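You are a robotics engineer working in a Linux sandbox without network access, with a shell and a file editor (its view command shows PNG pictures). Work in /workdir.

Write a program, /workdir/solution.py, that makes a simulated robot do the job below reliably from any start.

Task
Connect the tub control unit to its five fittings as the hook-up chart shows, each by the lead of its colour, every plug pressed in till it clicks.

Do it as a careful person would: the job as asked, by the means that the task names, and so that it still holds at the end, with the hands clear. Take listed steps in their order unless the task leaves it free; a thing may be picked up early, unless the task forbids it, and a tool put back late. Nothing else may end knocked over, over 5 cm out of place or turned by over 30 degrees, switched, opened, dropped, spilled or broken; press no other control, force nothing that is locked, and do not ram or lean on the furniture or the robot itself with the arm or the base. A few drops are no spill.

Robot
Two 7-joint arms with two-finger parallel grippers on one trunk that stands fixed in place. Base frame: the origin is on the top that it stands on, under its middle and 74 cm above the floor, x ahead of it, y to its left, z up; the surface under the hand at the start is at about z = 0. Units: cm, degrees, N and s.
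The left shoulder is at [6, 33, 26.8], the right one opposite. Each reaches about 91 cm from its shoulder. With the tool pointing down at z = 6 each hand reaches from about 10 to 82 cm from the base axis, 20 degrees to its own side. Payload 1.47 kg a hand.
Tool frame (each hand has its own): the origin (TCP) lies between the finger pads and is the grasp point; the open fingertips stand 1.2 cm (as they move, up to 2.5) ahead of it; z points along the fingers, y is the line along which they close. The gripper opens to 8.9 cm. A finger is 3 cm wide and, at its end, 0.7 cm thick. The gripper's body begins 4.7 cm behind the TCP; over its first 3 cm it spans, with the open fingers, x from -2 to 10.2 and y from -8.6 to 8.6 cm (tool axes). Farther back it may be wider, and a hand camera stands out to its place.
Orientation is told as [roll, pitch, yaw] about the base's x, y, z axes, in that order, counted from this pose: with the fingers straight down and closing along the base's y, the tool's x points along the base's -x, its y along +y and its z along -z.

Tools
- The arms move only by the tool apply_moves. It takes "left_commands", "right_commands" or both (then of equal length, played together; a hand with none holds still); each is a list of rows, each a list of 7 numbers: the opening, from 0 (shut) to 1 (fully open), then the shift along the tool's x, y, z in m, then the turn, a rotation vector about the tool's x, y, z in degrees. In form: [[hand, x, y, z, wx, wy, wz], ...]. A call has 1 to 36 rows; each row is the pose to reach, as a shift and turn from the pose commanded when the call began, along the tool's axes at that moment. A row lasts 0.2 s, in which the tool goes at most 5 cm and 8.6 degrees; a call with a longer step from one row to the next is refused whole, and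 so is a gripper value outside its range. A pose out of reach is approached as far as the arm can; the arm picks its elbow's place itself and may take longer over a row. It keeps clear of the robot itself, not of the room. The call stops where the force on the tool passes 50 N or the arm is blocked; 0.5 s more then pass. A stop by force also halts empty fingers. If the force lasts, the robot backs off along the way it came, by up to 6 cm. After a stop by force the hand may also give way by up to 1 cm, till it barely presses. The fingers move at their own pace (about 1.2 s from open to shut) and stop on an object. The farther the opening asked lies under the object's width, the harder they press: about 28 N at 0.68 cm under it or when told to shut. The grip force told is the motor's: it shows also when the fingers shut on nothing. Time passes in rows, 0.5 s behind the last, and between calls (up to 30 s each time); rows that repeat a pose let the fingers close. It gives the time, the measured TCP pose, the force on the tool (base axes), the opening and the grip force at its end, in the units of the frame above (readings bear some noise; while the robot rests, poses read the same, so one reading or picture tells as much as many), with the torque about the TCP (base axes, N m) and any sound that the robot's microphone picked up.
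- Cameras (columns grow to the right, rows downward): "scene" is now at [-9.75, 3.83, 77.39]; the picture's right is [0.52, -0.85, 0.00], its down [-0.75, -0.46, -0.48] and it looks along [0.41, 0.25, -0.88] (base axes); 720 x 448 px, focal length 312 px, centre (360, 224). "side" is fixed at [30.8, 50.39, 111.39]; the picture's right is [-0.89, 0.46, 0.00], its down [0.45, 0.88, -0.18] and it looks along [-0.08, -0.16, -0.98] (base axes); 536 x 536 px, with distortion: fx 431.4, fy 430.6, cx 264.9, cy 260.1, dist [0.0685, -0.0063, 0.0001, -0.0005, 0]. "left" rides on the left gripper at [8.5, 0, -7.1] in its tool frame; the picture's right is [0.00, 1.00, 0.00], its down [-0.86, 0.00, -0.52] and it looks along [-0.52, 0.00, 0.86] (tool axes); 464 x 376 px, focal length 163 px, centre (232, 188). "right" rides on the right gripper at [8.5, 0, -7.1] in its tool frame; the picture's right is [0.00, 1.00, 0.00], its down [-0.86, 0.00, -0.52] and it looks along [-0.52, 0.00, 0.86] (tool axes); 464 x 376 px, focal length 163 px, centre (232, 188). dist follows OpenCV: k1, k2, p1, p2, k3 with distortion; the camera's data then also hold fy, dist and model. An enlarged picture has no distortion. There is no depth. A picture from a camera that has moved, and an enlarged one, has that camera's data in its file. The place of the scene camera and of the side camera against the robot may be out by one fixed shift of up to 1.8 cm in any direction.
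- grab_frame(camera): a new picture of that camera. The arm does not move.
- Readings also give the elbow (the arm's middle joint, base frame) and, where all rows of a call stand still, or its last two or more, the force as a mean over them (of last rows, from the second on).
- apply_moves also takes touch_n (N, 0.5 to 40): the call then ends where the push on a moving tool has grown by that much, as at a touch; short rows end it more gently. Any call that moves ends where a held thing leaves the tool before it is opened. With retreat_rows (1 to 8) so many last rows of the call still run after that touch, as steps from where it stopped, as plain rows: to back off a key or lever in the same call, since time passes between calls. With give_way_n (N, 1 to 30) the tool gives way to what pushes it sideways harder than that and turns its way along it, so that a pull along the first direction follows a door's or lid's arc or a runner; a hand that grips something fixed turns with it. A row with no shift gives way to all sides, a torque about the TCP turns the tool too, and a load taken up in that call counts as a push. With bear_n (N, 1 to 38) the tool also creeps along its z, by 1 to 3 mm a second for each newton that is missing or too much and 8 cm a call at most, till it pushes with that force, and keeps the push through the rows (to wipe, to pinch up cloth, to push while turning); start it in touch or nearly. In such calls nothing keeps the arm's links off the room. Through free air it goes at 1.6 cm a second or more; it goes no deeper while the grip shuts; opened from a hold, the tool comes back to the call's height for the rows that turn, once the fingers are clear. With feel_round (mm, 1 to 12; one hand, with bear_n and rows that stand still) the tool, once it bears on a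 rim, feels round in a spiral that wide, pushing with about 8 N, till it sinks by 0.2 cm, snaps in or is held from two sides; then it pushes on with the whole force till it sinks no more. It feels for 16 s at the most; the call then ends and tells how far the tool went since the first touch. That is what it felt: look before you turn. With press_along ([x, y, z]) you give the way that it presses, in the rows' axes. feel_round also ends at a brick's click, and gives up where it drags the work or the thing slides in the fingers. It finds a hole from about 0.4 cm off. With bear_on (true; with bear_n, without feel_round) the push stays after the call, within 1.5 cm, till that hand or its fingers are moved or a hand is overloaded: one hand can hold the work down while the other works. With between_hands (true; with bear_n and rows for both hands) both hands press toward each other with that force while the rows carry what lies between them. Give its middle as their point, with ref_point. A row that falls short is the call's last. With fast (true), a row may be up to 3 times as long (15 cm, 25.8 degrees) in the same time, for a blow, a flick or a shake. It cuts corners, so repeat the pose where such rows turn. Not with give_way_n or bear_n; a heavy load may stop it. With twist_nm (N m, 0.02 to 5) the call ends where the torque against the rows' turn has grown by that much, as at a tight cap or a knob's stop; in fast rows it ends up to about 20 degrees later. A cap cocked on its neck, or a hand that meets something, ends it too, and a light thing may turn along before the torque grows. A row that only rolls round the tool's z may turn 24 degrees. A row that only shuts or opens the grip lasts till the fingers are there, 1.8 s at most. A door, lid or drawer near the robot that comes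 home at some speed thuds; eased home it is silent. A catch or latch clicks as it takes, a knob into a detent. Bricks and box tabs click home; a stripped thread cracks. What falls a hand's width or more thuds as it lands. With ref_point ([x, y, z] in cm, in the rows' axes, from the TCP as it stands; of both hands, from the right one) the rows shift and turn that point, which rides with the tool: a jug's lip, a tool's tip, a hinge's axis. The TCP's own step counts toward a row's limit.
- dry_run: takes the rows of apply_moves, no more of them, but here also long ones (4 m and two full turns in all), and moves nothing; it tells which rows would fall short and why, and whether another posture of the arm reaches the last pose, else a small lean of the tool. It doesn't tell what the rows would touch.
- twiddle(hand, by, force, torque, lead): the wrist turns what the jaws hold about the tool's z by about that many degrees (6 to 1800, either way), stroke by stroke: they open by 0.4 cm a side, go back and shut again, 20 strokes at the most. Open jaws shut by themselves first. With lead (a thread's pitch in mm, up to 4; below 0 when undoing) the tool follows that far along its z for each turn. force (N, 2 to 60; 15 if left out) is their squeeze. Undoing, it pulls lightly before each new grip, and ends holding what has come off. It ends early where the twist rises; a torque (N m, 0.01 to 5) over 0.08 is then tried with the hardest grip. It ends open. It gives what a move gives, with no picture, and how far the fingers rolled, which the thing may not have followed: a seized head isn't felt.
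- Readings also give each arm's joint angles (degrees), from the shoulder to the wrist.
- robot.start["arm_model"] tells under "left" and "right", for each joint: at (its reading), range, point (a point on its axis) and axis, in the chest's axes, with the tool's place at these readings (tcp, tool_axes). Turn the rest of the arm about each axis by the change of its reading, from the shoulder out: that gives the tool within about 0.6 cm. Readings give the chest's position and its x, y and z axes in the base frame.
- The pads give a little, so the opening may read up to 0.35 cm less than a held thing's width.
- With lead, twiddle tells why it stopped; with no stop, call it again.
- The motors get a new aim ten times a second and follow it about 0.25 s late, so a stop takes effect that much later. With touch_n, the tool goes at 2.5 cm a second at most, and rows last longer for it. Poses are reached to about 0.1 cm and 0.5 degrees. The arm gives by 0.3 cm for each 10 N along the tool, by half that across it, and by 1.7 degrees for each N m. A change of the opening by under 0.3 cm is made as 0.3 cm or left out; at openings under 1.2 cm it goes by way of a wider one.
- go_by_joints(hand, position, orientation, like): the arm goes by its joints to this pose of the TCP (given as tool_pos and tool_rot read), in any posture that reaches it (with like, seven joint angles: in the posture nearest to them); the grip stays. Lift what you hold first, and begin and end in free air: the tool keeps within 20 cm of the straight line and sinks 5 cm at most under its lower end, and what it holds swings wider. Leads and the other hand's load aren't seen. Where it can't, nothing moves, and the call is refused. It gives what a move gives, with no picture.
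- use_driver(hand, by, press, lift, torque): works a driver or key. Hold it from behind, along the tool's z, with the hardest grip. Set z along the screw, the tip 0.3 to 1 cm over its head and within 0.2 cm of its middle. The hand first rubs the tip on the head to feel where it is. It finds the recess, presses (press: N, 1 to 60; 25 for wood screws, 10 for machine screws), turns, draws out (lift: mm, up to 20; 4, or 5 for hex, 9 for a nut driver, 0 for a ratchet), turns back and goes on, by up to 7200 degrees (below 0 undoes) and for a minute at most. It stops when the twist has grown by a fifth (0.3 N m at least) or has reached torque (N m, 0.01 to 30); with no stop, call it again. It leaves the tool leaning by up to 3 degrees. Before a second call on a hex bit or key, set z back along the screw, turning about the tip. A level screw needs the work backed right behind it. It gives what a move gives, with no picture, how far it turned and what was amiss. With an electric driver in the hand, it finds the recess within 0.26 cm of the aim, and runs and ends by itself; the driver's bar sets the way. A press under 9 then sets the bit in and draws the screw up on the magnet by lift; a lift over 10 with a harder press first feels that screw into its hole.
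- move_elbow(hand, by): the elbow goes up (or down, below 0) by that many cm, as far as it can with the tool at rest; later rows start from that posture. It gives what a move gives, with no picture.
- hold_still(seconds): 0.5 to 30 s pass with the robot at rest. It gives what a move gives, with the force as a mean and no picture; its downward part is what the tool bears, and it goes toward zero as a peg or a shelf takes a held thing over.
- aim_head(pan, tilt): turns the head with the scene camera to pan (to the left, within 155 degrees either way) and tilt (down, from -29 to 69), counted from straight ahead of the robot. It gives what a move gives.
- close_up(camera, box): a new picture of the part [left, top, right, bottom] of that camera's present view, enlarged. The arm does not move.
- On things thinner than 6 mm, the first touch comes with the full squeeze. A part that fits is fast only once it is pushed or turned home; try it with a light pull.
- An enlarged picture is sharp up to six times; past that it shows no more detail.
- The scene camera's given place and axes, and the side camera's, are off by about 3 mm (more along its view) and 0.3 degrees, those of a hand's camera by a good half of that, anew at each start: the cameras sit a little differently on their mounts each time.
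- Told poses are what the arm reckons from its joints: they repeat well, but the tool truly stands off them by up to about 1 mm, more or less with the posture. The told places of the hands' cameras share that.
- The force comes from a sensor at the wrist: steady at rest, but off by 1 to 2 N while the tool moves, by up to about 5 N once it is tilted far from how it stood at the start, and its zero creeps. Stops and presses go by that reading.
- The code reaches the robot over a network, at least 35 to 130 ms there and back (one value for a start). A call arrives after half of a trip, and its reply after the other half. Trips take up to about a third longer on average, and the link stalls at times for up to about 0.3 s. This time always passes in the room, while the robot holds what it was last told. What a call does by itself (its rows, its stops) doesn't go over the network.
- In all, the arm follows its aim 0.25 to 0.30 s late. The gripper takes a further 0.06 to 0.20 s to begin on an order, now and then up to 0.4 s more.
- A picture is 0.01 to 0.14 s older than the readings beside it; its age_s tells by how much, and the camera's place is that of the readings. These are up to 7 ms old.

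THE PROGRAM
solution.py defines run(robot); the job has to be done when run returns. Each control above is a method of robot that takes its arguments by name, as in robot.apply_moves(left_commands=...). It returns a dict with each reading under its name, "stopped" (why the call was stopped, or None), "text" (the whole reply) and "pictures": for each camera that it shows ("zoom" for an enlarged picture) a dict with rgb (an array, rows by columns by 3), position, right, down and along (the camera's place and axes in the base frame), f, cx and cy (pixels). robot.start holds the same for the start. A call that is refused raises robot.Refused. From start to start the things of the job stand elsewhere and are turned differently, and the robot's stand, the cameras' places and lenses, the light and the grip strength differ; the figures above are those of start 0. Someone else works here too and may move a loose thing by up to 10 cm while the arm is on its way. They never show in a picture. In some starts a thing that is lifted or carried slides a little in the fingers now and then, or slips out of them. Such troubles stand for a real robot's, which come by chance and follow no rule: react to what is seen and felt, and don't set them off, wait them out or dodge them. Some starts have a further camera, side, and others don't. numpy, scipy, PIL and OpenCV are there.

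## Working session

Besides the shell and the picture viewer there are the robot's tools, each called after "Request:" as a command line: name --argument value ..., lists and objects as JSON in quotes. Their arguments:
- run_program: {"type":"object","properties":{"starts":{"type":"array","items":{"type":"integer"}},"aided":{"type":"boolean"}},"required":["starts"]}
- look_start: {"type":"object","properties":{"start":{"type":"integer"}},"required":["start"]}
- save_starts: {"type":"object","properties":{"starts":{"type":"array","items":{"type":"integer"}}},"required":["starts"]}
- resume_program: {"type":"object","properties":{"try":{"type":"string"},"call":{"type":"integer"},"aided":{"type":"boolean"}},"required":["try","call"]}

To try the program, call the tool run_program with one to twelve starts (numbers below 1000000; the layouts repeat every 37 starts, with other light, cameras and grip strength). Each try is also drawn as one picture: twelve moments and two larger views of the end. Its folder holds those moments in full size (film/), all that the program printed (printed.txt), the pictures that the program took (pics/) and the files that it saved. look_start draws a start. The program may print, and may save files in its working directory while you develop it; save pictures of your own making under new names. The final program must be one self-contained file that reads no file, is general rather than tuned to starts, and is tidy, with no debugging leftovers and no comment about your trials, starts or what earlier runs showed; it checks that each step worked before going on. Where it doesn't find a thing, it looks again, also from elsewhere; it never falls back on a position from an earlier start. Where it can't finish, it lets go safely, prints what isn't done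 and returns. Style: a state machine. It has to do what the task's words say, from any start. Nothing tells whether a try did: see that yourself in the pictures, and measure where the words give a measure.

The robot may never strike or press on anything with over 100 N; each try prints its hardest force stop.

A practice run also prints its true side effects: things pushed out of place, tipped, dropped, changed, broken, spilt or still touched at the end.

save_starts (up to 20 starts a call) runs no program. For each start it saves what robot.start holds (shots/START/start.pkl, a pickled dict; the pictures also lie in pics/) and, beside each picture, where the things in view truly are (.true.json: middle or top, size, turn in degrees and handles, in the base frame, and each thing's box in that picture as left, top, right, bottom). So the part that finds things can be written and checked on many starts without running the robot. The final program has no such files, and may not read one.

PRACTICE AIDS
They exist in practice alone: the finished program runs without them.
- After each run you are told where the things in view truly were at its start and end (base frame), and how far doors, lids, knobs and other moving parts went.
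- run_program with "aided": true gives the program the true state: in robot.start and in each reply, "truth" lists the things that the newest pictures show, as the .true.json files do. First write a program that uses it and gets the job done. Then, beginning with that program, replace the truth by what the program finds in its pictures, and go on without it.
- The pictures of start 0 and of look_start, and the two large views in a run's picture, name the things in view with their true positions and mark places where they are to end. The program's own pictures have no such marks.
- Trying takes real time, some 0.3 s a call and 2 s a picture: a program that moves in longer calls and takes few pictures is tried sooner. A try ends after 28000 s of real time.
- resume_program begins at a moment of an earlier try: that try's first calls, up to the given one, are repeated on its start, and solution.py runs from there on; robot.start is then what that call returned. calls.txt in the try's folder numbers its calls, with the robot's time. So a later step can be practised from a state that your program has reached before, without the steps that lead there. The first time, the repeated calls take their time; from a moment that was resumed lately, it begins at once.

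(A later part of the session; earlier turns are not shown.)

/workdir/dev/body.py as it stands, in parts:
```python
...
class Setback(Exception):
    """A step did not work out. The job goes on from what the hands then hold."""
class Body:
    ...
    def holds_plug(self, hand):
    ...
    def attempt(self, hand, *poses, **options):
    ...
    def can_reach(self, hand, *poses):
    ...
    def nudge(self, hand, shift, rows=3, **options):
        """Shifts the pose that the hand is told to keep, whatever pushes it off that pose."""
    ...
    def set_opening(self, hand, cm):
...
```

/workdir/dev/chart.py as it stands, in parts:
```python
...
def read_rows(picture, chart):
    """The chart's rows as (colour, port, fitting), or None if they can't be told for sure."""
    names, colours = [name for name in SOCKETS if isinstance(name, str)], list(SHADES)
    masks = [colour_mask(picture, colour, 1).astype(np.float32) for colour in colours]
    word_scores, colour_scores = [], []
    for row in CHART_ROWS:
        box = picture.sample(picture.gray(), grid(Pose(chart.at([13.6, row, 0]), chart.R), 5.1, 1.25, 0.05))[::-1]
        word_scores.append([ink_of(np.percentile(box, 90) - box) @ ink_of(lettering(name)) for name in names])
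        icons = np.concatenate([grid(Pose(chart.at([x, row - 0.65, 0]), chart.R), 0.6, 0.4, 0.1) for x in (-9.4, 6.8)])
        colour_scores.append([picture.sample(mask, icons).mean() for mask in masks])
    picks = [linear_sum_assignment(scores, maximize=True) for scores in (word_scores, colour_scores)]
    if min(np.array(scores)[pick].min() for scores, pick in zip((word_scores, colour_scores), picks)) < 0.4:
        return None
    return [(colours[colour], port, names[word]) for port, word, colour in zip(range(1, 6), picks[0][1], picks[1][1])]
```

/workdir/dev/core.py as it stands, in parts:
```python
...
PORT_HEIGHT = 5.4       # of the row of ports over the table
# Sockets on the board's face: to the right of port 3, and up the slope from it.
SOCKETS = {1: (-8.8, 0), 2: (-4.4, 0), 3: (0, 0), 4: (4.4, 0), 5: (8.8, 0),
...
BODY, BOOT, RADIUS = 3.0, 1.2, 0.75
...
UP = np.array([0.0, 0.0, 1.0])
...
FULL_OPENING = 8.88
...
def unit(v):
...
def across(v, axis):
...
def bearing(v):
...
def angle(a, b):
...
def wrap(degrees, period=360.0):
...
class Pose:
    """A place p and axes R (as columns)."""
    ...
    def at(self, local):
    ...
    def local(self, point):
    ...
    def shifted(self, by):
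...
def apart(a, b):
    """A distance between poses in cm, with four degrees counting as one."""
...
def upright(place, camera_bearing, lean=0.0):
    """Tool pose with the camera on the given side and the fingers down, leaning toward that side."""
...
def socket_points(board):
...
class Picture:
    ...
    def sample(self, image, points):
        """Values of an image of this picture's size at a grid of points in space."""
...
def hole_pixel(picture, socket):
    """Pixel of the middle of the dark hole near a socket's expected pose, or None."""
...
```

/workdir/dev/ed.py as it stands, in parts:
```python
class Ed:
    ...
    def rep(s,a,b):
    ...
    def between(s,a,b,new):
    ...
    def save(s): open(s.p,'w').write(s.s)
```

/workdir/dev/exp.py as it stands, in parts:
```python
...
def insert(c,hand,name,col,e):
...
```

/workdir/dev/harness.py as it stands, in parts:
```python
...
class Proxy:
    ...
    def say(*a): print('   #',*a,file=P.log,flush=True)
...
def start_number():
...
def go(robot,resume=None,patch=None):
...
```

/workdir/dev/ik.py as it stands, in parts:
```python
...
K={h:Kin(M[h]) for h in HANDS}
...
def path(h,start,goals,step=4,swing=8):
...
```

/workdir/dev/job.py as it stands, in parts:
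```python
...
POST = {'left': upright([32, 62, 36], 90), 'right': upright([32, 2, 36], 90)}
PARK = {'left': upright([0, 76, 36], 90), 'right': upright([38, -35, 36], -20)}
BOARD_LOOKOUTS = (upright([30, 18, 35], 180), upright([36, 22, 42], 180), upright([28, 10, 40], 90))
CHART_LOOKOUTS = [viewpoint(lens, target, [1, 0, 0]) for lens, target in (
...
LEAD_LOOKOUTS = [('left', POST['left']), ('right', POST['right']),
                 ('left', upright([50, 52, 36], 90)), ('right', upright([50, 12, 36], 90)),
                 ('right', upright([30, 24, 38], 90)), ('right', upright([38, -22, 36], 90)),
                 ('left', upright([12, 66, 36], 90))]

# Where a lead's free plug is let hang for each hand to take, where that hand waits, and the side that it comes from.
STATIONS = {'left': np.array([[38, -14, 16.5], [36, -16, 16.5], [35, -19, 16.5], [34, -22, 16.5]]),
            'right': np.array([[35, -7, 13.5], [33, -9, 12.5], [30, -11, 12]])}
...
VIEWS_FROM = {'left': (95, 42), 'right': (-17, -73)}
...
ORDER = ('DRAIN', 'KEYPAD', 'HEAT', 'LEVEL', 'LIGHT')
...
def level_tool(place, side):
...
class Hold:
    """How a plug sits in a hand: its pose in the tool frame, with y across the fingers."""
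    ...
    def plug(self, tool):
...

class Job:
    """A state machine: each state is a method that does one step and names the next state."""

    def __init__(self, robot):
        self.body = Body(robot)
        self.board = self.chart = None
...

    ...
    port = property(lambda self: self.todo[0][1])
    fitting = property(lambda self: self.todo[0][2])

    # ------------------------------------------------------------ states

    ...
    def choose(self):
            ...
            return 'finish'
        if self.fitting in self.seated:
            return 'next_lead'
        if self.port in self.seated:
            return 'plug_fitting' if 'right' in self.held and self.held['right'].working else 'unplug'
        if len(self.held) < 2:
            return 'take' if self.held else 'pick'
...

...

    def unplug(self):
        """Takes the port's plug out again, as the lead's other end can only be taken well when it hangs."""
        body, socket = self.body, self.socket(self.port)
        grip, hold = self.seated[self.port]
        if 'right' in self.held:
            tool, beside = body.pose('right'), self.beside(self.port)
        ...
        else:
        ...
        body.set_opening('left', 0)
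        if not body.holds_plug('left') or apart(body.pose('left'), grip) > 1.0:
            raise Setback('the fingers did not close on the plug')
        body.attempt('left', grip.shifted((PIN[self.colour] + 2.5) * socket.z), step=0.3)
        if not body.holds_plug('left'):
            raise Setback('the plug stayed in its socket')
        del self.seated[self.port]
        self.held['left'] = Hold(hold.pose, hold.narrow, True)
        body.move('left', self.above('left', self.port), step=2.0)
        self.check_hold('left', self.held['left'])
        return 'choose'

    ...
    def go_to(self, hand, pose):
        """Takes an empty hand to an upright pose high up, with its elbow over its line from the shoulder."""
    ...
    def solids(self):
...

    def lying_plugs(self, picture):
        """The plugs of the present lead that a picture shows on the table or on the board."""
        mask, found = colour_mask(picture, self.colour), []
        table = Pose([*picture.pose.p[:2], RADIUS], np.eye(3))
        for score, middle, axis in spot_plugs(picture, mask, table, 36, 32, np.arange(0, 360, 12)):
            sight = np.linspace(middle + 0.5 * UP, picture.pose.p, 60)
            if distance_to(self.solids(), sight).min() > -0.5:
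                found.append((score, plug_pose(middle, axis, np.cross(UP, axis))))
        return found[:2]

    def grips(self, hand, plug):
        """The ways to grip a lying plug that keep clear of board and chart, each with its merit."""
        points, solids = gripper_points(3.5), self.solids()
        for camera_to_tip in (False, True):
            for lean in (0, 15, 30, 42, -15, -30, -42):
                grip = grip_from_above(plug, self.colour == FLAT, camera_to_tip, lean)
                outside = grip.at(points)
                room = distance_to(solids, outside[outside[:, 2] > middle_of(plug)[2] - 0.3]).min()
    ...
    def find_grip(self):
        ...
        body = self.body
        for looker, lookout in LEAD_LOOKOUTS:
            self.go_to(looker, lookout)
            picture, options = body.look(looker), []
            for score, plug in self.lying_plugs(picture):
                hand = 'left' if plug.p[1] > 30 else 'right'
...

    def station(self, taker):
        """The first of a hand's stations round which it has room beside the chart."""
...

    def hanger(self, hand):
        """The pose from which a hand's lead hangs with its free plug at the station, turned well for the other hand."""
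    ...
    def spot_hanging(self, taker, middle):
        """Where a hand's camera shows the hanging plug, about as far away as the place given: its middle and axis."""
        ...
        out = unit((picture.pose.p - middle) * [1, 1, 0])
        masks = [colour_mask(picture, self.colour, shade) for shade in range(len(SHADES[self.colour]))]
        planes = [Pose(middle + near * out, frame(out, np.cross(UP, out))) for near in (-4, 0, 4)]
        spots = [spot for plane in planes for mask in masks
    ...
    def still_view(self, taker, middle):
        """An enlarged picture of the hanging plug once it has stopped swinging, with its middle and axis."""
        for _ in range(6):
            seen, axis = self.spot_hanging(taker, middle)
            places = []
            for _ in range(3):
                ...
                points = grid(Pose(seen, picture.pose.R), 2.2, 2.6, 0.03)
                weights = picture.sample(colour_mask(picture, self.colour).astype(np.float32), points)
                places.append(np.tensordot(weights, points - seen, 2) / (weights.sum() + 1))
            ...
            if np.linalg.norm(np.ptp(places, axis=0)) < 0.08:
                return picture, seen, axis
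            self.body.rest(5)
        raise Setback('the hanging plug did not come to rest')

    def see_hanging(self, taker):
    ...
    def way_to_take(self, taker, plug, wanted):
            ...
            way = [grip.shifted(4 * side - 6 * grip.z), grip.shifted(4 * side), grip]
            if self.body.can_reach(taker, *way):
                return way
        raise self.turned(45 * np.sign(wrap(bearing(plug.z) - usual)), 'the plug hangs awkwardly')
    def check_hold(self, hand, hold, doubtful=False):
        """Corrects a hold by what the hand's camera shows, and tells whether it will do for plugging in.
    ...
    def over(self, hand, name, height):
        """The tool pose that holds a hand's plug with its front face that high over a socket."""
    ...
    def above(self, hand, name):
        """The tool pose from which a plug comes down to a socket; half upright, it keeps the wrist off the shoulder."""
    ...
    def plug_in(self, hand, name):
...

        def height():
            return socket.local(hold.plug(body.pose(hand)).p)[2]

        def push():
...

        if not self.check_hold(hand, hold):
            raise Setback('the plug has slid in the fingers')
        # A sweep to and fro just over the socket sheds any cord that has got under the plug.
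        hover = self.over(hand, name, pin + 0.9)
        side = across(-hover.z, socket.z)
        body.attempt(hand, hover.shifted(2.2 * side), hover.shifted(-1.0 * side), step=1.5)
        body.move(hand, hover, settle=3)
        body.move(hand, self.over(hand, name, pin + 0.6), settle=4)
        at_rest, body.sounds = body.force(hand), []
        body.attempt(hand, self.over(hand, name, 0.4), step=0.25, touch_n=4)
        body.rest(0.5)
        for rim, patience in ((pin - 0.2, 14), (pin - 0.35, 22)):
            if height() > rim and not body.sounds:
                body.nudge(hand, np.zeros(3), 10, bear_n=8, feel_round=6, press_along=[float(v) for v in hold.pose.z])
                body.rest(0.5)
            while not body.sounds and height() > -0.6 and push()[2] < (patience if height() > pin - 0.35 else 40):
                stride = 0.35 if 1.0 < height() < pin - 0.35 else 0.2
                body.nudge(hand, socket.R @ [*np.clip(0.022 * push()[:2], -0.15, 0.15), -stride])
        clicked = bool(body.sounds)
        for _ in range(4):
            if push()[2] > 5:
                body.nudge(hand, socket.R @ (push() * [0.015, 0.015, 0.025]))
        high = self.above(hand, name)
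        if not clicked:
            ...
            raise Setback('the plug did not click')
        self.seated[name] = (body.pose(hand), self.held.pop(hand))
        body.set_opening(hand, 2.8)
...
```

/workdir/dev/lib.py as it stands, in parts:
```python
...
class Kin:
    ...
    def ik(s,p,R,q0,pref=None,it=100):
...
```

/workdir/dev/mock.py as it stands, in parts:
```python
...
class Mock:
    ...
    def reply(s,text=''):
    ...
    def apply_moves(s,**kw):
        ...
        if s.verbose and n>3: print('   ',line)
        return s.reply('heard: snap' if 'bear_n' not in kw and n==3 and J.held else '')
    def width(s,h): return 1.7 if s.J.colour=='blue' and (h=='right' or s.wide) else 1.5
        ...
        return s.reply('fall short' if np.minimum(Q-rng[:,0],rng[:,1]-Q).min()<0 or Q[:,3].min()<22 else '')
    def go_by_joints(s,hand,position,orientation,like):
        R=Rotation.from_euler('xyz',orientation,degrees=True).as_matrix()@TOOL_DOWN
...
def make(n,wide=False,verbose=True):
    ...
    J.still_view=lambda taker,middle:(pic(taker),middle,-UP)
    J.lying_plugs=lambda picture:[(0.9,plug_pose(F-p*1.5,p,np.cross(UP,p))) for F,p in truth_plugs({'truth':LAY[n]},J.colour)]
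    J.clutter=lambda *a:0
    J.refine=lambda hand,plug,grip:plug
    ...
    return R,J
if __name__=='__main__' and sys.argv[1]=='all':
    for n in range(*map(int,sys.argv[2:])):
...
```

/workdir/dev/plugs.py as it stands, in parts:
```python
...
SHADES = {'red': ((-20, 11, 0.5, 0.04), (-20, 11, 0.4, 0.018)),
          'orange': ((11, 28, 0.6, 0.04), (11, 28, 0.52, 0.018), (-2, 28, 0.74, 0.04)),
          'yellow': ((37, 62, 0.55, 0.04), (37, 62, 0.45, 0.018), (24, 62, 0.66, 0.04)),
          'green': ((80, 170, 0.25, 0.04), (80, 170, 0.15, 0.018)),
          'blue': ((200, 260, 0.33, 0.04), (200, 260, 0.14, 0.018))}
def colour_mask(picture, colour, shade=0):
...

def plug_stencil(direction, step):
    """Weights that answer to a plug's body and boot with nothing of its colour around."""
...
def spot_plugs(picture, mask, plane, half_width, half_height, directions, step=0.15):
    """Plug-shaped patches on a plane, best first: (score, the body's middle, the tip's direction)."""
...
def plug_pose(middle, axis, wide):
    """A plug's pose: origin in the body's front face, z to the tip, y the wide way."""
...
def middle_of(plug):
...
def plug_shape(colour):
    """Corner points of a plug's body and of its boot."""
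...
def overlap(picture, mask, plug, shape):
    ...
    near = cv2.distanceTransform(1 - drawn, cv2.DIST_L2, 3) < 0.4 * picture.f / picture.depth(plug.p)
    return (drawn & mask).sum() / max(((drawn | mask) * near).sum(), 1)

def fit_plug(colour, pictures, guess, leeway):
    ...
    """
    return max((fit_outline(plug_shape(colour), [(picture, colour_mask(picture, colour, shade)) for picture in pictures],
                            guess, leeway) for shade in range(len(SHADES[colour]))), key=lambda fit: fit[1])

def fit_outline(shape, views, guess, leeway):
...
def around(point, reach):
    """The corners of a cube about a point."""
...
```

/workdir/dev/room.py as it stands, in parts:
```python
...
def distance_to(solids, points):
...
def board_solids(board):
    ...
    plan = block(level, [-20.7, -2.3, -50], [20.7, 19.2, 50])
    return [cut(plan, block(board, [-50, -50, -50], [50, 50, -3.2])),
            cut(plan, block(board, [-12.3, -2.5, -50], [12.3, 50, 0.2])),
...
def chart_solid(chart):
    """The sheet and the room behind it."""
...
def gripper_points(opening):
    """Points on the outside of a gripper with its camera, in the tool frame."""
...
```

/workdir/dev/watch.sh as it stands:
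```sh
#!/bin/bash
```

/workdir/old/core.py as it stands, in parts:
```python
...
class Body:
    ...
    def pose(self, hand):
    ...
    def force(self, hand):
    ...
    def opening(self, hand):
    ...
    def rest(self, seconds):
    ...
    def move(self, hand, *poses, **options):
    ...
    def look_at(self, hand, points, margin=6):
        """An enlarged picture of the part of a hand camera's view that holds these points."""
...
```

```bash
cd /workdir; mkdir -p old/c6 && cp dev/{core,plugs,chart,room,body,job}.py old/c6/; cat dev/ed.py; cd dev; python3 - <<'E'
from ed import Ed
e=Ed('plugs.py')
e.rep("""'yellow': ((37, 62, 0.55, 0.04), (37, 62, 0.45, 0.018), (24, 62, 0.66, 0.04)),""",
      """'yellow': ((33, 62, 0.62, 0.04), (37, 62, 0.45, 0.018), (26, 62, 0.73, 0.06)),""")
e.rep('''def plug_stencil(direction, step):''','''def colour_masks(picture, colour):
    return [colour_mask(picture, colour, shade) for shade in range(len(SHADES[colour]))]


def colour_share(picture, colour, points):
    """How much of a grid of points in space shows a colour."""
    return max(picture.sample(mask.astype(np.float32), points).mean() for mask in colour_masks(picture, colour))


def plug_stencil(direction, step):''')
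e.rep('''    return (drawn & mask).sum() / max(((drawn | mask) * near).sum(), 1)''','''    return (drawn & mask).sum() / max((drawn | mask * near).sum(), 1)''')
e.rep('''    return max((fit_outline(plug_shape(colour), [(picture, colour_mask(picture, colour, shade)) for picture in pictures],
                            guess, leeway) for shade in range(len(SHADES[colour]))), key=lambda fit: fit[1])''',
'''    shades = zip(*(colour_masks(picture, colour) for picture in pictures))
    return max((fit_outline(plug_shape(colour), list(zip(pictures, masks)), guess, leeway) for masks in shades),
               key=lambda fit: fit[1])''')
e.save()
e=Ed('chart.py')
e.rep('''    masks = [colour_mask(picture, colour, 1).astype(np.float32) for colour in colours]
''','')
e.rep('''[picture.sample(mask, icons).mean() for mask in masks]''','''[colour_share(picture, colour, icons) for colour in colours]''')
e.save()
e=Ed('job.py')
e.rep('''BOARD_LOOKOUTS = (''','''OVERVIEW = upright([26, 28, 37], 90)
BOARD_LOOKOUTS = (''')
e.rep('''class Job:
''','''class Press:
    """A hand's push of a plug into a socket, by feel. It begins at rest, just over the socket."""

    def __init__(self, body, hand, hold, socket, pin):
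        self.body, self.hand, self.hold, self.socket, self.pin = body, hand, hold, socket, pin
        self.mouth = 0.8 * pin - 0.15       # a plug that is lower than this has its pin in the hole
        self.at_rest, body.sounds = body.force(hand), []

    clicked = property(lambda self: bool(self.body.sounds))
    place = property(lambda self: self.socket.local(self.hold.plug(self.body.pose(self.hand)).p))
    push = property(lambda self: (self.body.force(self.hand) - self.at_rest) @ self.socket.R)
    entered = property(lambda self: self.clicked or self.place[2] <= self.mouth and np.hypot(*self.place[:2]) < 1.3)

    def find_hole(self):
        """Sets the pin down, and feels round if it meets the rim. Tells whether it is in."""
        body, hand = self.body, self.hand
        body.attempt(hand, body.pose(hand).shifted((0.4 - self.place[2]) * self.socket.z), step=0.25, touch_n=4)
        body.rest(0.5)
        if self.place[2] < self.pin - 0.2:
            self.sink(self.mouth, 12)
        if not self.entered:
            body.nudge(hand, np.zeros(3), 10, bear_n=8, feel_round=6, press_along=self.hold.pose.z.tolist())
            body.rest(0.5)
            self.sink(self.mouth, 22 if self.pin < 2 else 12)
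        return self.entered

    def sink(self, height, most):
        """Creeps on, giving way sideways, till the plug clicks or is that low or takes that many newtons."""
        for _ in range(40):
            if self.clicked or self.place[2] <= height or self.push[2] > most or self.body.state['stopped']:
                return
            stride = 0.35 if 1.0 < self.place[2] < self.pin - 0.35 else 0.2
            self.body.nudge(self.hand, self.socket.R @ [*np.clip(0.022 * self.push[:2], -0.15, 0.15), -stride])

    def ease(self):
        for _ in range(4):
            if self.push[2] > 5:
                self.body.nudge(self.hand, self.socket.R @ (self.push * [0.015, 0.015, 0.025]))

    def leave(self):
        self.ease()
        self.body.attempt(self.hand, self.body.pose(self.hand).shifted((self.pin + 1.2 - self.place[2]) * self.socket.z),
                          step=0.5)


class Job:
''')
e.rep('''        if self.fitting in self.seated:
            return 'next_lead'
        if self.port in self.seated:
            return 'plug_fitting' if 'right' in self.held and self.held['right'].working else 'unplug'
''','''        if len(self.plugged) == 2:
            return 'inspect'
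        if self.plugged:
            return 'plug_fitting' if 'right' in self.held and self.held['right'].working else 'unplug'
''')
e.rep('''    fitting = property(lambda self: self.todo[0][2])
''','''    fitting = property(lambda self: self.todo[0][2])
    plugged = property(lambda self: [name for name in self.todo[0][1:] if name in self.seated])
''')
e.rep('''    def unplug(self):
        """Takes the port's plug out again, as the lead's other end can only be taken well when it hangs."""
        body, socket = self.body, self.socket(self.port)
        grip, hold = self.seated[self.port]
''','''    def inspect(self):
        """Looks whether all plugs that have clicked still stand in their sockets. One that doesn't is to be done anew."""
        body = self.body
        self.go_to('right', OVERVIEW)
        picture = body.look_at('right', socket_points(self.board), 20)
        for row in self.rows:
            for name in [name for name in row[1:] if name in self.seated]:
                socket = self.socket(name)
                if colour_share(picture, row[0], socket.at([[[0, 0, z] for z in np.arange(0.5, 4, 0.2)]])) > 0.25:
                    continue
                if hole_pixel(body.look_at('right', around(socket.p, 2.5)), socket) is not None:
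                    del self.seated[name]
                    self.todo += [row] * (row not in self.todo)
        return 'next_lead' if len(self.plugged) == 2 else 'choose'

    def unplug(self):
        """Takes the lead's one seated plug out again, as its other end can only be taken well when it hangs."""
        body, (name,) = self.body, self.plugged
        socket, (grip, hold) = self.socket(name), self.seated[name]
''')
e.rep('''        if not body.holds_plug('left') or apart(body.pose('left'), grip) > 1.0:
            raise Setback('the fingers did not close on the plug')
''','''        if apart(body.pose('left'), grip) > 1.0:
            raise Setback('the fingers did not get to the plug')
        if body.opening('left') < 1.0:
            del self.seated[name]
        if not body.holds_plug('left'):
            raise Setback('the fingers did not close on the plug')
''')
e.rep('''        del self.seated[self.port]
        self.held['left'] = Hold(hold.pose, hold.narrow, True)
        body.move('left', self.above('left', self.port), step=2.0)
''','''        del self.seated[name]
        self.held['left'] = Hold(hold.pose, hold.narrow, name == self.port)
        body.move('left', self.above('left', name), step=2.0)
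''')
a=e.s.index('        mask, found = colour_mask(picture, self.colour), []'); b=e.s.index('    def grips(self')
e.s=e.s[:a]+'''        table = Pose([*picture.pose.p[:2], RADIUS], np.eye(3))
        faces = [Pose(self.board.at([0, 7, height + RADIUS]), self.board.R) for height in (0, -SLAB_DEPTH)]
        found = []
        for plane, extent in ((table, (36, 32)), *((face, (23, 13)) for face in faces)):
            for mask in colour_masks(picture, self.colour):
                for score, middle, axis in spot_plugs(picture, mask, plane, *extent, np.arange(0, 360, 12)):
                    room = distance_to(self.solids(), np.linspace(middle + 0.5 * UP, picture.pose.p, 60))
                    if room.min() > -0.5 and (plane is table or room[0] < 1.8):
                        found.append((score - 0.1 * (plane is not table), plug_pose(middle, axis, np.cross(plane.z, axis))))
        found.sort(key=lambda spot: -spot[0])
        sights = [unit(middle_of(plug) - picture.pose.p) for _, plug in found]
        return [spot for k, spot in enumerate(found) if all(angle(sights[k], better) > 2 for better in sights[:k])][:2]

'''+e.s[b:]
e.rep('''        masks = [colour_mask(picture, self.colour, shade) for shade in range(len(SHADES[self.colour]))]
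''','''        masks = colour_masks(picture, self.colour)
''')
e.rep('''weights = picture.sample(colour_mask(picture, self.colour).astype(np.float32), points)''','''weights = picture.sample(sum(colour_masks(picture, self.colour)).astype(np.float32), points)''')
e.rep('''        for _ in range(6):
            seen, axis = self.spot_hanging(taker, middle)
''','''        for wait in range(7):
            if wait:
                self.body.rest(5)
            seen, axis = self.spot_hanging(taker, middle)
''')
e.rep('''                return picture, seen, axis
            self.body.rest(5)
        raise Setback('the hanging plug did not come to rest')
''','''                break
        return picture, seen, axis
''')
e.rep('''            if self.body.can_reach(taker, *way):
''','''            if self.room_beside_chart(way, 5) > 1 and self.body.can_reach(taker, *way):
''')
a=e.s.index('    def station(self, taker):'); b=e.s.index('    def hanger(self')
e.s=e.s[:a]+'''    def room_beside_chart(self, tools, opening):
        points = gripper_points(opening)
        return min(distance_to([chart_solid(self.chart)], tool.at(points)).min() for tool in tools)

    def station(self, taker):
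        """The first of a hand's stations round which it has room beside the chart."""
        for station in STATIONS[taker]:
            tools = [level_tool(station + [2, 2, -4], side) for side in VIEWS_FROM[taker]]
            tools = [tool.shifted(-back * tool.z) for tool in tools for back in (0, 7, 14)]
            if self.room_beside_chart(tools, FULL_OPENING) > 2:
                break
        return station

'''+e.s[b:]
a=e.s.index('''
        def height():
'''); b=e.s.index('        self.seated[name] = (body.pose(hand)')
e.s=e.s[:a]+'''        if not self.check_hold(hand, hold):
            raise Setback('the plug has slid in the fingers')
        hover, high = self.over(hand, name, pin + 0.9), self.above(hand, name)
        side = across(-hover.z, socket.z)
        # A sweep to and fro just over the socket sheds any cord that has got under the plug.
        body.attempt(hand, hover.shifted(2.2 * side), hover.shifted(-1.0 * side), step=1.5)
        # A hold is known least well along the camera's view, so the search for the hole goes that way.
        for aside in (0, 0.6, -0.6):
            body.move(hand, hover.shifted(aside * side), settle=3)
            body.move(hand, hover.shifted(aside * side - 0.3 * socket.z), settle=4)
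            press = Press(body, hand, hold, socket, pin)
            if press.find_hole():
                press.sink(-0.45, 40)
                break
            press.leave()
        if not press.clicked:
            press.leave()
            body.move(hand, high, step=2.0)
            hold.tries_left -= 1
            self.check_hold(hand, hold, doubtful=True)
            raise Setback('the plug did not click')
        press.ease()
'''+e.s[b:]
e.save()
e=Ed('core.py'); e.rep('''# Sockets on the board's face''','''SLAB_DEPTH = 3.2        # of the board itself under the face of the sockets
# Sockets on the board's face'''); e.save()
e=Ed('room.py'); e.rep("[50, 50, -3.2]","[50, 50, -SLAB_DEPTH]"); e.save()
E
python3 -c "import job"; cat t4.py; cat t1.py t2.py
```

```text
class Ed:
    def __init__(s,p): s.p='/workdir/dev/'+p; s.s=open(s.p).read()
    def rep(s,a,b):
        assert s.s.count(a)==1,(s.s.count(a),a); s.s=s.s.replace(a,b); return s
    def between(s,a,b,new):
        i=s.s.index(a); j=s.s.index(b,i) if b else len(s.s); s.s=s.s[:i]+new+s.s[j:]; return s
    def save(s): open(s.p,'w').write(s.s)
import sys,pickle,glob,time,re
sys.path.insert(0,'dev')
import chart
from chart import *
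from dbg import *
LAY=pickle.load(open('dev/layouts.pkl','rb'))
ls0=chart.linear_sum_assignment
def ls(s,maximize):
    s=np.array(s); r=ls0(s,maximize=True); d=s[r]; o=s.copy(); o[r]=-1
    print('   own',d,'other',o.max(1),end=''); return r
chart.linear_sum_assignment=ls
for f in sorted(glob.glob('runs/02[4-8]*/D.pkl')):
    D=pickle.load(open(f,'rb'))
    if 'chart' not in D: continue
    n=int(re.search(r'start(\d+)',f)[1]); t=[t for t in LAY[n] if t['name']=='hook-up chart']
    for k in ('chart','scene'):
        if k not in D: continue
        p=D[k] if k=='chart' else Picture(D[k])
        t0=time.time(); c=locate_chart(p)
        if c is None: print(f[5:-6],k,None); continue
        print(f[5:-6],k,c.p[:2]-(t[0]['centre'][:2] if t else 0),'%.1f'%(bearing(c.x)-(t[0]['yaw'] if t else 0)),'%.1fs'%(time.time()-t0),end='')
        r=read_rows(p,c) if k=='chart' else None; print(' ',r and ''.join(a[0][0]+a[2][:2] for a in r))
import sys,time; sys.path.insert(0,'dev')
from plugs import *
from dbg import *
from mp import montage
P=pickle.load(open('runs/003_start0/pics.pkl','rb')); out=[]
for i,col,m in ((6,'green',[17.5,6.8,.75]),(8,'blue',[30,59,.75]),(9,'blue',[36.8,59.3,.75]),(10,'red',[41.7,63.5,.75]),(12,'yellow',[14.8,57.1,.75])):
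    pic=Picture(P[i],[0.04,0.14,-0.41,0.19,-0.16,0] if i>6 else [-0.05,0.19,0.23,0.07,-0.21,0.11]); t=time.time(); mask=colour_mask(pic,col)
    f=spot_plugs(pic,mask,Pose(m,np.eye(3)),4,4,np.arange(0,360,10))
    s,c,d=f[0]; g=plug_pose(c,d,np.cross(UP,d))
    pl,q=fit_plug(col,[(pic,mask)],g,[.3,.5,.5,10,3,5])
    L=PIN[col]+4.2
    print(col,len(f),'score %.2f'%s,c,round(bearing(d)-90),'->',pl.at([0,0,PIN[col]-L/2]),round(bearing(pl.z)-90,1),pl.z[2].round(3),'q %.2f'%q,'%.2fs'%(time.time()-t))
    out.append(overlay(pic,mask,pl,plug_shape(col))[70:300,60:410])
montage(out,3)
import sys,pickle,time
sys.path.insert(0,'dev')
from mkset import *
from dbg import *
from mp import montage
S=pickle.load(open('dev/set028.pkl','rb'))
def mask2(picture,low,high,saturation,floor,blur):
    smooth = cv2.GaussianBlur(picture.rgb.astype(np.float32) / 255, (0, 0), blur + picture.f / 1500)
    hue, sat, value = cv2.split(cv2.cvtColor(smooth, cv2.COLOR_RGB2HSV))
    return (((hue - low) % 360 < high - low) & (sat > saturation) & (value * sat > floor)).astype(np.uint8)
for col,rng in (('orange',(-2,28)),('yellow',(24,62))):
    E=[e for e in S if e['who']=='has_slid' and e['colour']==col]
    E=[e for e in E if np.abs(off(e,e['guess'])).max()<0.3]
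    for sat in (0.55,0.62,0.68,0.74,0.8):
      for floor in (0.018,0.04):
        qs=[];errs=[]
        for e in E[::2]:
            p=e['pics'][0]
            plug,q=fit_outline(plug_shape(col),[(p,mask2(p,*rng,sat,floor,0.8))],e['guess'],[0.8,0.01,0.8,0.1,8,0.1])
            qs.append(q); errs.append(np.abs(off(e,plug)))
        print(col,sat,floor,len(qs),'q min %.2f p20 %.2f med %.2f'%(min(qs),np.percentile(qs,20),np.median(qs)),'err med',np.median(errs,0),'max',np.max(errs,0))
```

```bash
cd /workdir; sed -i 's/Hold(hold.pose, hold.narrow, name == self.port)/Hold(hold.pose, hold.narrow, True)/' dev/job.py; cat runs/029_start1/pics/002_right.json | head -30; cat > dev/t7.py <<'E'
import sys,pickle,glob,json,time,re
sys.path.insert(0,'/workdir/dev')
from job import *
from PIL import Image
def load(f):
    d=json.load(open(f)); d['rgb']=np.array(Image.open(f[:-4]+'png').convert('RGB')); return d
if __name__=='__main__':
  for r in sorted(glob.glob('/workdir/runs/029_start*')):
    ck=pickle.load(open(sorted(glob.glob(r+'/ck/*.pkl'))[-1],'rb')); J=Job.__new__(Job); J.__dict__.update(ck['job'])
    todo=sorted(J.rows,key=lambda r:ORDER.index(r[2])); k=0; out=[]
    for f in sorted(glob.glob(r+'/pics/*_left.json')+glob.glob(r+'/pics/*_right.json')):
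        hand=f.split('_')[-1][:-5]; d=json.load(open(f))
        if np.linalg.norm(np.array(d['position'])-POST[hand].at(LENS))>1.5: continue
        p=Picture(load(f),ck['body']['mount'][hand]); J.todo=todo[k:]
        if not J.todo: break
        t=time.time(); S=J.lying_plugs(p)
        out.append('%s%s:'%(J.colour[0],hand[0])+','.join('%.2f%s'%(s,'' if middle_of(pl)[2]<0.8 else 'B%s'%middle_of(pl).round()) for s,pl in S))
        k+=any(s>0.6 and (pl.p[1]>30)==(hand=='left') for s,pl in S)
    print(r[-7:],' '.join(out),'%.1fs'%(time.time()-t))
E
python3 dev/t7.py; python3 dev/t4.py 2>&1 | cut -c1-230 | head -8
```

```text
{"position": [21.4, 18.0, 42.02], "right": [-0.0003, 1.0, -0.0002], "down": [0.8563, 0.0003, 0.5165], "along": [0.5165, -0.0, -0.8564], "f": 163.2, "cx": 232.0, "cy": 188.0, "age_s": 0.053}_start1 rl:0.96,0.94 bl:0.96,0.96 ol: or:0.95,0.95 gl: gr:0.98,0.97 yl:0.95,0.93 1.2s
start14 rl:0.96,0.96 bl:0.91,0.86 ol:0.53B[26. 43.  5.] or:0.95,0.95 gl: gr:0.97,0.90 yl:0.84,0.80 1.2s
start15 rl:0.99,0.95 bl:0.95,0.91 ol:0.50B[26. 43.  5.] or:0.96,0.96 gl: gr:0.99,0.99 yl:0.97,0.95 1.3s
start17 rl:0.95,0.83 bl:0.94,0.72B[34. 21. 12.] ol:0.51B[27. 43.  6.] or:0.97,0.97 gl: gr:0.97,0.97 yl:0.96,0.95 1.2s
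start22 rl:0.97,0.96 bl:0.96,0.93 ol:0.49B[27. 43.  6.],0.41B[28. 42.  6.] or:0.97,0.94 gl: gr:0.98,0.93 yl:0.96,0.91 1.2s
start24 rl:0.96,0.94 bl:0.97,0.95 ol:0.61B[20. 34.  6.],0.56B[30. 46. 11.] gr:0.97,0.96 yl:0.92,0.90 1.2s
start27 rl:0.94,0.92 bl:0.93,0.92 ol:0.41B[30. 46. 11.] or:0.98,0.95 gl: gr:0.98,0.97 yl:0.95,0.94 1.3s
start33 rl:0.98,0.98 bl:0.94,0.89 ol:0.53B[17. 28.  1.],0.42B[30. 46. 11.] or:0.94,0.94 gl:0.43B[23.  8.  4.] gr:0.96,0.96 yl:0.96,0.93 1.2s
start36 rl:0.97,0.95 bl:0.91,0.90 ol:0.71B[28. 42.  6.],0.57B[26. 43.  6.] gr:0.91,0.87 yl:0.98,0.95 1.2s
_start8 rl:0.96,0.96 bl:0.96,0.95 ol:0.58B[30. 46. 11.],0.56B[28. 46. 10.] or:0.96,0.86 gl: gr:0.92,0.90 yl:0.97,0.94 1.3s
024_start0 chart [-0.57  0.12] -0.0 1.4s   own [0.86 0.88 0.85 0.94 0.89] other [0.22 0.19 0.31 0.52 0.51]   own [1. 1. 1. 1. 1.] other [0.   0.57 0.   0.   0.  ]  bKErDRgLEyLIoHE
024_start1 chart [-0.69  0.1 ] -0.2 1.4s   own [0.87 0.86 0.87 0.57 0.84] other [0.26 0.17 0.31 0.27 0.41]   own [1.   1.   1.   1.   0.97] other [0.   0.55 0.   0.   0.  ]  bKErDRgLEyLIoHE
024_start2 chart [-0.57  0.06] 0.2 1.3s   own [0.87 0.87 0.8  0.87 0.9 ] other [0.23 0.18 0.35 0.5  0.41]   own [1.   1.   1.   1.   0.98] other [0.  0.5 0.  0.  0. ]  bKErDRgLEyLIoHE
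024_start3 chart [64.29 21.55] -92.9 1.2s   own [0.86 0.88 0.88 0.88 0.83] other [0.24 0.2  0.3  0.56 0.42]   own [1.   1.   1.   1.   0.99] other [0.   0.61 0.   0.   0.  ]  bKErDRgLEyLIoHE
026_start0 chart [-0.57 -0.09] 0.3 1.4s   own [0.86 0.87 0.81 0.88 0.86] other [0.2  0.16 0.34 0.5  0.41]   own [1.   1.   1.   1.   0.99] other [0. 0. 0. 0. 0.]  bKErDRgLEyLIoHE
026_start1 chart [-0.58  0.31] -0.4 1.3s   own [0.86 0.87 0.84 0.89 0.9 ] other [0.24 0.19 0.3  0.45 0.44]   own [1.   1.   1.   1.   0.99] other [0.   0.67 0.   0.   0.  ]  bKErDRgLEyLIoHE
026_start2 chart [-0.57  0.34] 0.1 1.4s   own [0.9  0.89 0.89 0.94 0.89] other [0.23 0.22 0.29 0.56 0.48]   own [1.   1.   1.   1.   0.99] other [0.   0.66 0.   0.   0.  ]  bKErDRgLEyLIoHE
026_start4 chart [-0.73  0.28] -0.7 1.3s   own [0.91 0.88 0.91 0.94 0.89] other [0.26 0.2  0.25 0.53 0.51]   own [1. 1. 1. 1. 1.] other [0.   0.84 0.   0.   0.  ]  bKErDRgLEyLIoHE
```

```bash
cd /workdir/dev; python3 - <<'E'
from ed import Ed
e=Ed('job.py')
e.rep("""                 ('left', upright([12, 66, 36], 90))]
""","""                 ('left', upright([12, 66, 36], 90))]
LAST_LOOKOUTS = [('left', upright([28, 42, 38], 90)), ('right', OVERVIEW)]     # for a lead that has fallen on the board
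""")
e.between("    def lying_plugs(self, picture):","    def grips(self",'''    def lying_plugs(self, picture, on_board):
        """The plugs of the present lead that a picture shows on the table, or on the board: (score, pose)."""
        if on_board:
            masks, extent = [colour_mask(picture, self.colour)], (23, 13)
            planes = [Pose(self.board.at([0, 7, RADIUS - depth]), self.board.R) for depth in (0, SLAB_DEPTH)]
        else:
            masks, extent = colour_masks(picture, self.colour), (36, 32)
            planes = [Pose([*picture.pose.p[:2], RADIUS], np.eye(3))]
        spots = [(*spot, plane) for plane in planes for mask in masks
                 for spot in spot_plugs(picture, mask, plane, *extent, np.arange(0, 360, 12))]
        found = []
        for score, middle, axis, plane in sorted(spots, key=lambda spot: -spot[0]):
            room = distance_to(self.solids(), np.linspace(middle + 0.5 * UP, picture.pose.p, 60))
            new = all(angle(middle - picture.pose.p, middle_of(plug) - picture.pose.p) > 2 for _, plug in found)
            if new and room.min() > -0.5 and (room[0] < 1.8 or not on_board):
                found.append((score, plug_pose(middle, axis, np.cross(plane.z, axis))))
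        return found[:2]

''')
e.rep("for looker, lookout in LEAD_LOOKOUTS:","for looker, lookout in LEAD_LOOKOUTS + LAST_LOOKOUTS:")
e.rep("self.lying_plugs(picture):","self.lying_plugs(picture, (looker, lookout) in LAST_LOOKOUTS):")
e.save()
e=Ed('mock.py'); e.rep("J.lying_plugs=lambda picture:","J.lying_plugs=lambda picture,on_board:")
e.rep("    J.clutter=","    job.colour_share=lambda *a:1\n    J.clutter=")
e.rep("""return s.reply('heard: snap' if 'bear_n' not in kw and n==3 and J.held else '')""","""return s.reply('heard: snap' if 'bear_n' not in kw and n==3 and J.held else '')""")
e.save()
E
cd ..; python3 dev/mock.py 1 rb | cut -c1-150 | head -90 | tail -62
```

```text
     | l [19 34 16] q[  8 -45   6 165  -7  87 -10] | r [21 18 22] q[ 51   0  13 127  54  41  86] span 19 end 18 tcps 18
     | l [18 35 10] q[ 10 -62   7 181  -6  76  -6] LIMIT j4 181 span 21 end 21
     | l [19 34 10] q[ 10 -58   8 179  -6  74  -6] span 21 end 21
     | l [19 34 10] q[ 10 -57   8 179  -6  73  -6] span 21 end 21
     | l [19 34  9] q[  9 -53   8 180  -7  69  -5] span 21 end 21
     | l [22 32 30] q[  8 -41   7 139  -7 108 -12] span 22 end 22
     | l [30 58 38] q[-21 -26 -18 115  -8  90  22] span 22 end 22
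     joints l [ 0. 76. 36.] [-98.  -8.   0. 104.  -0.  84.  -8.] 0.0
plug_fitting red 108
     | r [27 41 24] q[ 66  41   7  70  23  42 113] span 20 end 18
     | r [28 46 20] q[ 68  63   5  36  19  52 118] span 20 end 20
     | r [28 47 15] q[ 74  62  -1  48  14  37 118] span 19 end 17
     | r [28 46 15] q[ 73  59  -1  53  14  36 116] span 16 end 16
     | r [28 46 15] q[ 73  60  -1  53  14  35 116] span 16 end 16
     | r [29 46 14] q[ 73  61   0  52  14  35 116] span 16 end 16
     | r [30 42 30] q[ 66  50   4  45  20  58 118]
     | r [36  8 37] q[53  7  0 85  0 88 64]
inspect red 130
     joints r [26. 28. 37.] [ 72.  49.  -0.  21.   0. 109. -18.] 1.4
pick blue 133
     joints l [32. 62. 36.] [-48. -17.  -0. 113.  -0.  84.  42.] 0.0
     joints r [32.  2. 36.] [ 53.  -8.   0. 104.   0.  84. -37.] 0.0
     | l [23 61 25] q[-50 -28  -7 140  -4  68  24]
     | l [31 60 15] q[-45 -13  -1 145   0  49  33]
     | l [31 60  6] q[-45   0  -1 150   0  30  33]
     | l [31 60  3] q[-45   6  -1 150   0  24  32]
     | l [31 60 45] q[-45 -17  -1  97   0  99  33]
take blue 152
     joints r [ 38. -35.  36.] [ -4. -30.  -0. 123.  -0.  87.  16.] 0.0
     | l [35 23 54] q[-19 -34  19  95  14 104  -7]
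     | l [ 30 -12  44] q[-66 -41  92  58  26 112  85]
     | r [ 45 -10  28] q[  7  23  13  83  19 107  38]
     | r [ 38 -16  25] q[  0 -19   5 138  42  76  62]
     | r [ 38 -10  15] q[  6   8   9 126  37  75  41]
     | r [35 -7 15] q[  8   5  12 130  40  72  43]
let_hang blue 179
     | l [33 -5 34] q[-10 -29  55 117  20  66  17] | r [ 37 -20  24] q[ -1  -5   2 125  30  94  38] span 24 end 15 tcps 18
     | l [33 -7 27] q[ -8 -24  61 125  19  50   8] | r [ 41 -23  46] q[  0 -28  18 108  -6  88  51] span 23 end 23 tcps 19
     | l [32  1 33] q[  2 -38  41 131  25  62  -3]
take blue 199
     | l [34 -8 31] q[ 46 -17   4 134  42  36 116]
     | l [ 42 -13  28] q[39 24 -3 83 40 84 70]
     | l [ 38 -15  18] q[ 45  19  -1 106  49  58  71]
     | l [ 35 -19  18] q[ 48  21   1 105  49  55  74]
plug_port blue 214
     | l [35  5 29] q[ 34   6  -7 102  27 102  41] | r [ 36 -14  29] q[  1 -14   6 126  36  90  55] span 24 end 19 tcps 17
     | l [35 37 29] q[  5  -3 -15 111   3 112   5] | r [36 17 29] q[27 15 22 98 38 64 87] span 19 end 19 tcps 20
     | l [19 39 16] q[ -9 -41  -4 162  -8  86  -9] | r [21 22 22] q[ 57   7  10 119  51  39  90] span 18 end 17 tcps 18
     | l [18 39 10] q[-12 -57  -8 178 -11  73 -11] span 21 end 21
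     | l [19 39 11] q[-12 -54  -7 176 -10  72 -11] span 20 end 20
     | l [19 39 10] q[-11 -53  -7 176 -10  71 -11] span 20 end 20
     | l [19 39  9] q[-11 -48  -7 177 -10  66 -10] span 21 end 21
     | l [22 39 30] q[ -8 -38  -3 137  -6 108 -10] span 21 end 21
     | l [30 58 38] q[-27 -25 -14 116  -6  89  20] span 21 end 21
     joints l [ 0. 76. 36.] [-98.  -8.   0. 104.  -0.  84.  -8.] 0.0
plug_fitting blue 243
     | r [27 34 24] q[ 79  23  -4 106  28   6 134] span 20 end 18
     | r [28 37 20] q[ 76  32  -2  98  29   6 132] span 16 end 15
     | r [28 38 15] q[ 88  41 -13  98  27  -7 133] span 14 end 11
     | r [28 37 15] q[ 87  39 -11 101  27  -8 132] span 11 end 11
     | r [28 37 15] q[ 86  39 -11 101  27  -9 132] span 11 end 11
     | r [29 37 13] q[ 83  41  -8 100  26 -10 131] span 11 end 11
```

```bash
cd /workdir/dev; sed -i 's/^OVERVIEW = .*/OVERVIEW = upright([26, 21, 36], 90, 15)/' job.py; python3 - <<'E'
from job import *
from ik import K
for hand,pose in LEAD_LOOKOUTS+LAST_LOOKOUTS:
    out=bearing(pose.p-SHOULDER[hand]); sign=1 if hand=='right' else -1
    q,e=K[hand].ik(pose.p,pose.R,[sign * out, -15, 0, 110, 0, 85, -sign * wrap(bearing(pose.x) - out)]); print(hand,pose.p,q.round(),round(e,2))
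E
cat > faults.py <<'E'
"""Faults made on purpose, to practise the recoveries."""
from harness import *
def slip(J,hand):
    b=J.body; J.say('FAULT: slip',hand); b.set_opening(hand,4); b.rest(1.5); b.set_opening(hand,0); raise Setback('slipped (made)')
def once(J,name,colour,fault,after=False,times=1):
    f=getattr(J,name); left=[times]
    def g(*a):
        hit=J.todo and J.colour==colour and left[0]>0
        if hit and not after: left[0]-=1; fault(*a)
        r=f(*a)
        if hit and after: left[0]-=1; fault(*a)
        return r
    J.__dict__[name]=g
def drop_over_board(J,colour,y):
    def fault(holder):
        J.body.move(holder,upright([34,55,54],30,15),upright([35,y,54],0,15),step=3.0,swing=6.0,smooth=True); slip(J,holder)
    once(J,'hang',colour,fault)
def drop_at_station(J,colour): once(J,'hang',colour,lambda holder:slip(J,holder),after=True)
def drop_at_fitting(J,colour,late):
    f=J.plug_in; left=[1]
    def g(hand,name):
        if hand=='right' and J.colour==colour and left: left.pop(); slip(J,'right')
        return f(hand,name)
    if late: J.plug_in=g
    else: once(J,'plug_fitting',colour,lambda:slip(J,'right'))
def drop_at_port(J,colour,which):
    f=J.plug_in; left=[1]
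    def g(hand,name):
        if hand=='left' and J.colour==colour and left: left.pop(); slip(J,which)
        return f(hand,name)
    J.plug_in=g
def pull_port(J,colour):
    def fault():
        b=J.body; J.say('FAULT: pull port'); keep=dict(J.seated); del J.seated[J.fitting]
        Job.unplug(J); b.move('left',b.pose('left').shifted([-1,-3,0])); b.set_opening('left',4); J.held={}; J.seated=keep
        b.move('left',b.pose('left').shifted([2,0,14])); b.move('left',upright([30,58,38],60)); J.go_to('left',PARK['left'])
    once(J,'inspect',colour,fault)
def never(J,colour):
    f=J.plug_in
    def g(hand,name):
        if hand=='right' and J.colour==colour: raise Setback('made')
        return f(hand,name)
    J.plug_in=g
def off(J,table):
    f=J.plug_in
    def g(hand,name):
        if name in table:
            hold=J.held[hand]; hold.pose=hold.pose.shifted(table.pop(name)*hold.pose.x); J.say('FAULT: off',name)
            c=J.check_hold; n=[1]
            J.check_hold=lambda *a,**k:(True if n and n.pop() else c(*a,**k))
        return f(hand,name)
    J.plug_in=g
E
cat > ../solution.py <<'E'
import sys
sys.path.insert(0,'/workdir/dev')
from faults import *
def patch(J,P,D):
    n=start_number()
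    if n==2: drop_over_board(J,'red',32)
    if n==3: drop_at_fitting(J,'red',False); drop_at_fitting(J,'green',True)
    if n==5: drop_at_port(J,'blue','left'); drop_at_port(J,'green','right')
    if n==6: drop_over_board(J,'yellow',36)
    if n==9: pull_port(J,'orange')
    if n==11: never(J,'green')
    if n==16: drop_at_station(J,'red'); drop_at_station(J,'blue'); drop_at_station(J,'orange')
    if n==18: off(J,{2:0.7,'DRAIN':-0.7,1:-0.7,'KEYPAD':0.7,5:0.7,'HEAT':-0.7,3:-0.7,'LEVEL':0.7})
    if n==35: drop_at_fitting(J,'blue',True); drop_at_fitting(J,'yellow',False)
def run(robot): go(robot,None,patch)
E
cd ..; python3 -c "import solution"
```

```text
left [32. 62. 36.] [-48. -17.  -0. 113.  -0.  84.  42.] 0.0
right [32.  2. 36.] [ 53.  -8.   0. 104.   0.  84. -37.] 0.0
left [50. 52. 36.] [-23.   1.   0.  95.  -0.  85.  67.] 0.0
right [50. 12. 36.] [ 46.  48.  -0.  24.   0. 108. -44.] 0.0
right [30. 24. 38.] [ 67.  46.  -0.  23.   0. 111. -23.] 0.1
right [ 38. -22.  36.] [ 19. -27.   0. 121.   0.  86. -71.] 0.0
left [12. 66. 36.] [-80. -27.  -0. 121.  -0.  86.  10.] 0.0
left [28. 42. 38.] [-22. -45.  -0. 129.  -0.  96.  68.] 0.0
right [26. 21. 36.] [ 68.   8.  -0.  90.   6.  68. -24.] 0.0
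```

```bash
cd /workdir; sed -i "s/('right', upright(\[50, 12, 36\], 90))/('right', upright([48, 8, 35], 90))/; s/('right', upright(\[30, 24, 38\], 90))/('right', upright([22, 14, 36], 90))/" dev/job.py; grep -n "LEAD_LOOKOUTS = " -A4 dev/job.py; python3 dev/mock.py all 34 36; (nohup dev/watch.sh 200 >/dev/null 2>&1 &)
```

```text
15:LEAD_LOOKOUTS = [('left', POST['left']), ('right', POST['right']),
16-                 ('left', upright([50, 52, 36], 90)), ('right', upright([48, 8, 35], 90)),
17-                 ('right', upright([22, 14, 36], 90)), ('right', upright([38, -22, 36], 90)),
18-                 ('left', upright([12, 66, 36], 90))]
19-LAST_LOOKOUTS = [('left', upright([28, 42, 38], 90)), ('right', OVERVIEW)]     # for a lead that has fallen on the board
All five leads are plugged in.
34 [-22, -7] ['r/plug_port:left j4 181', 'y/plug_fitting:right j4 30']
All five leads are plugged in.
35 [-14, -7] ['r/plug_port:left j4 181', 'y/plug_fitting:right j4 30']
```

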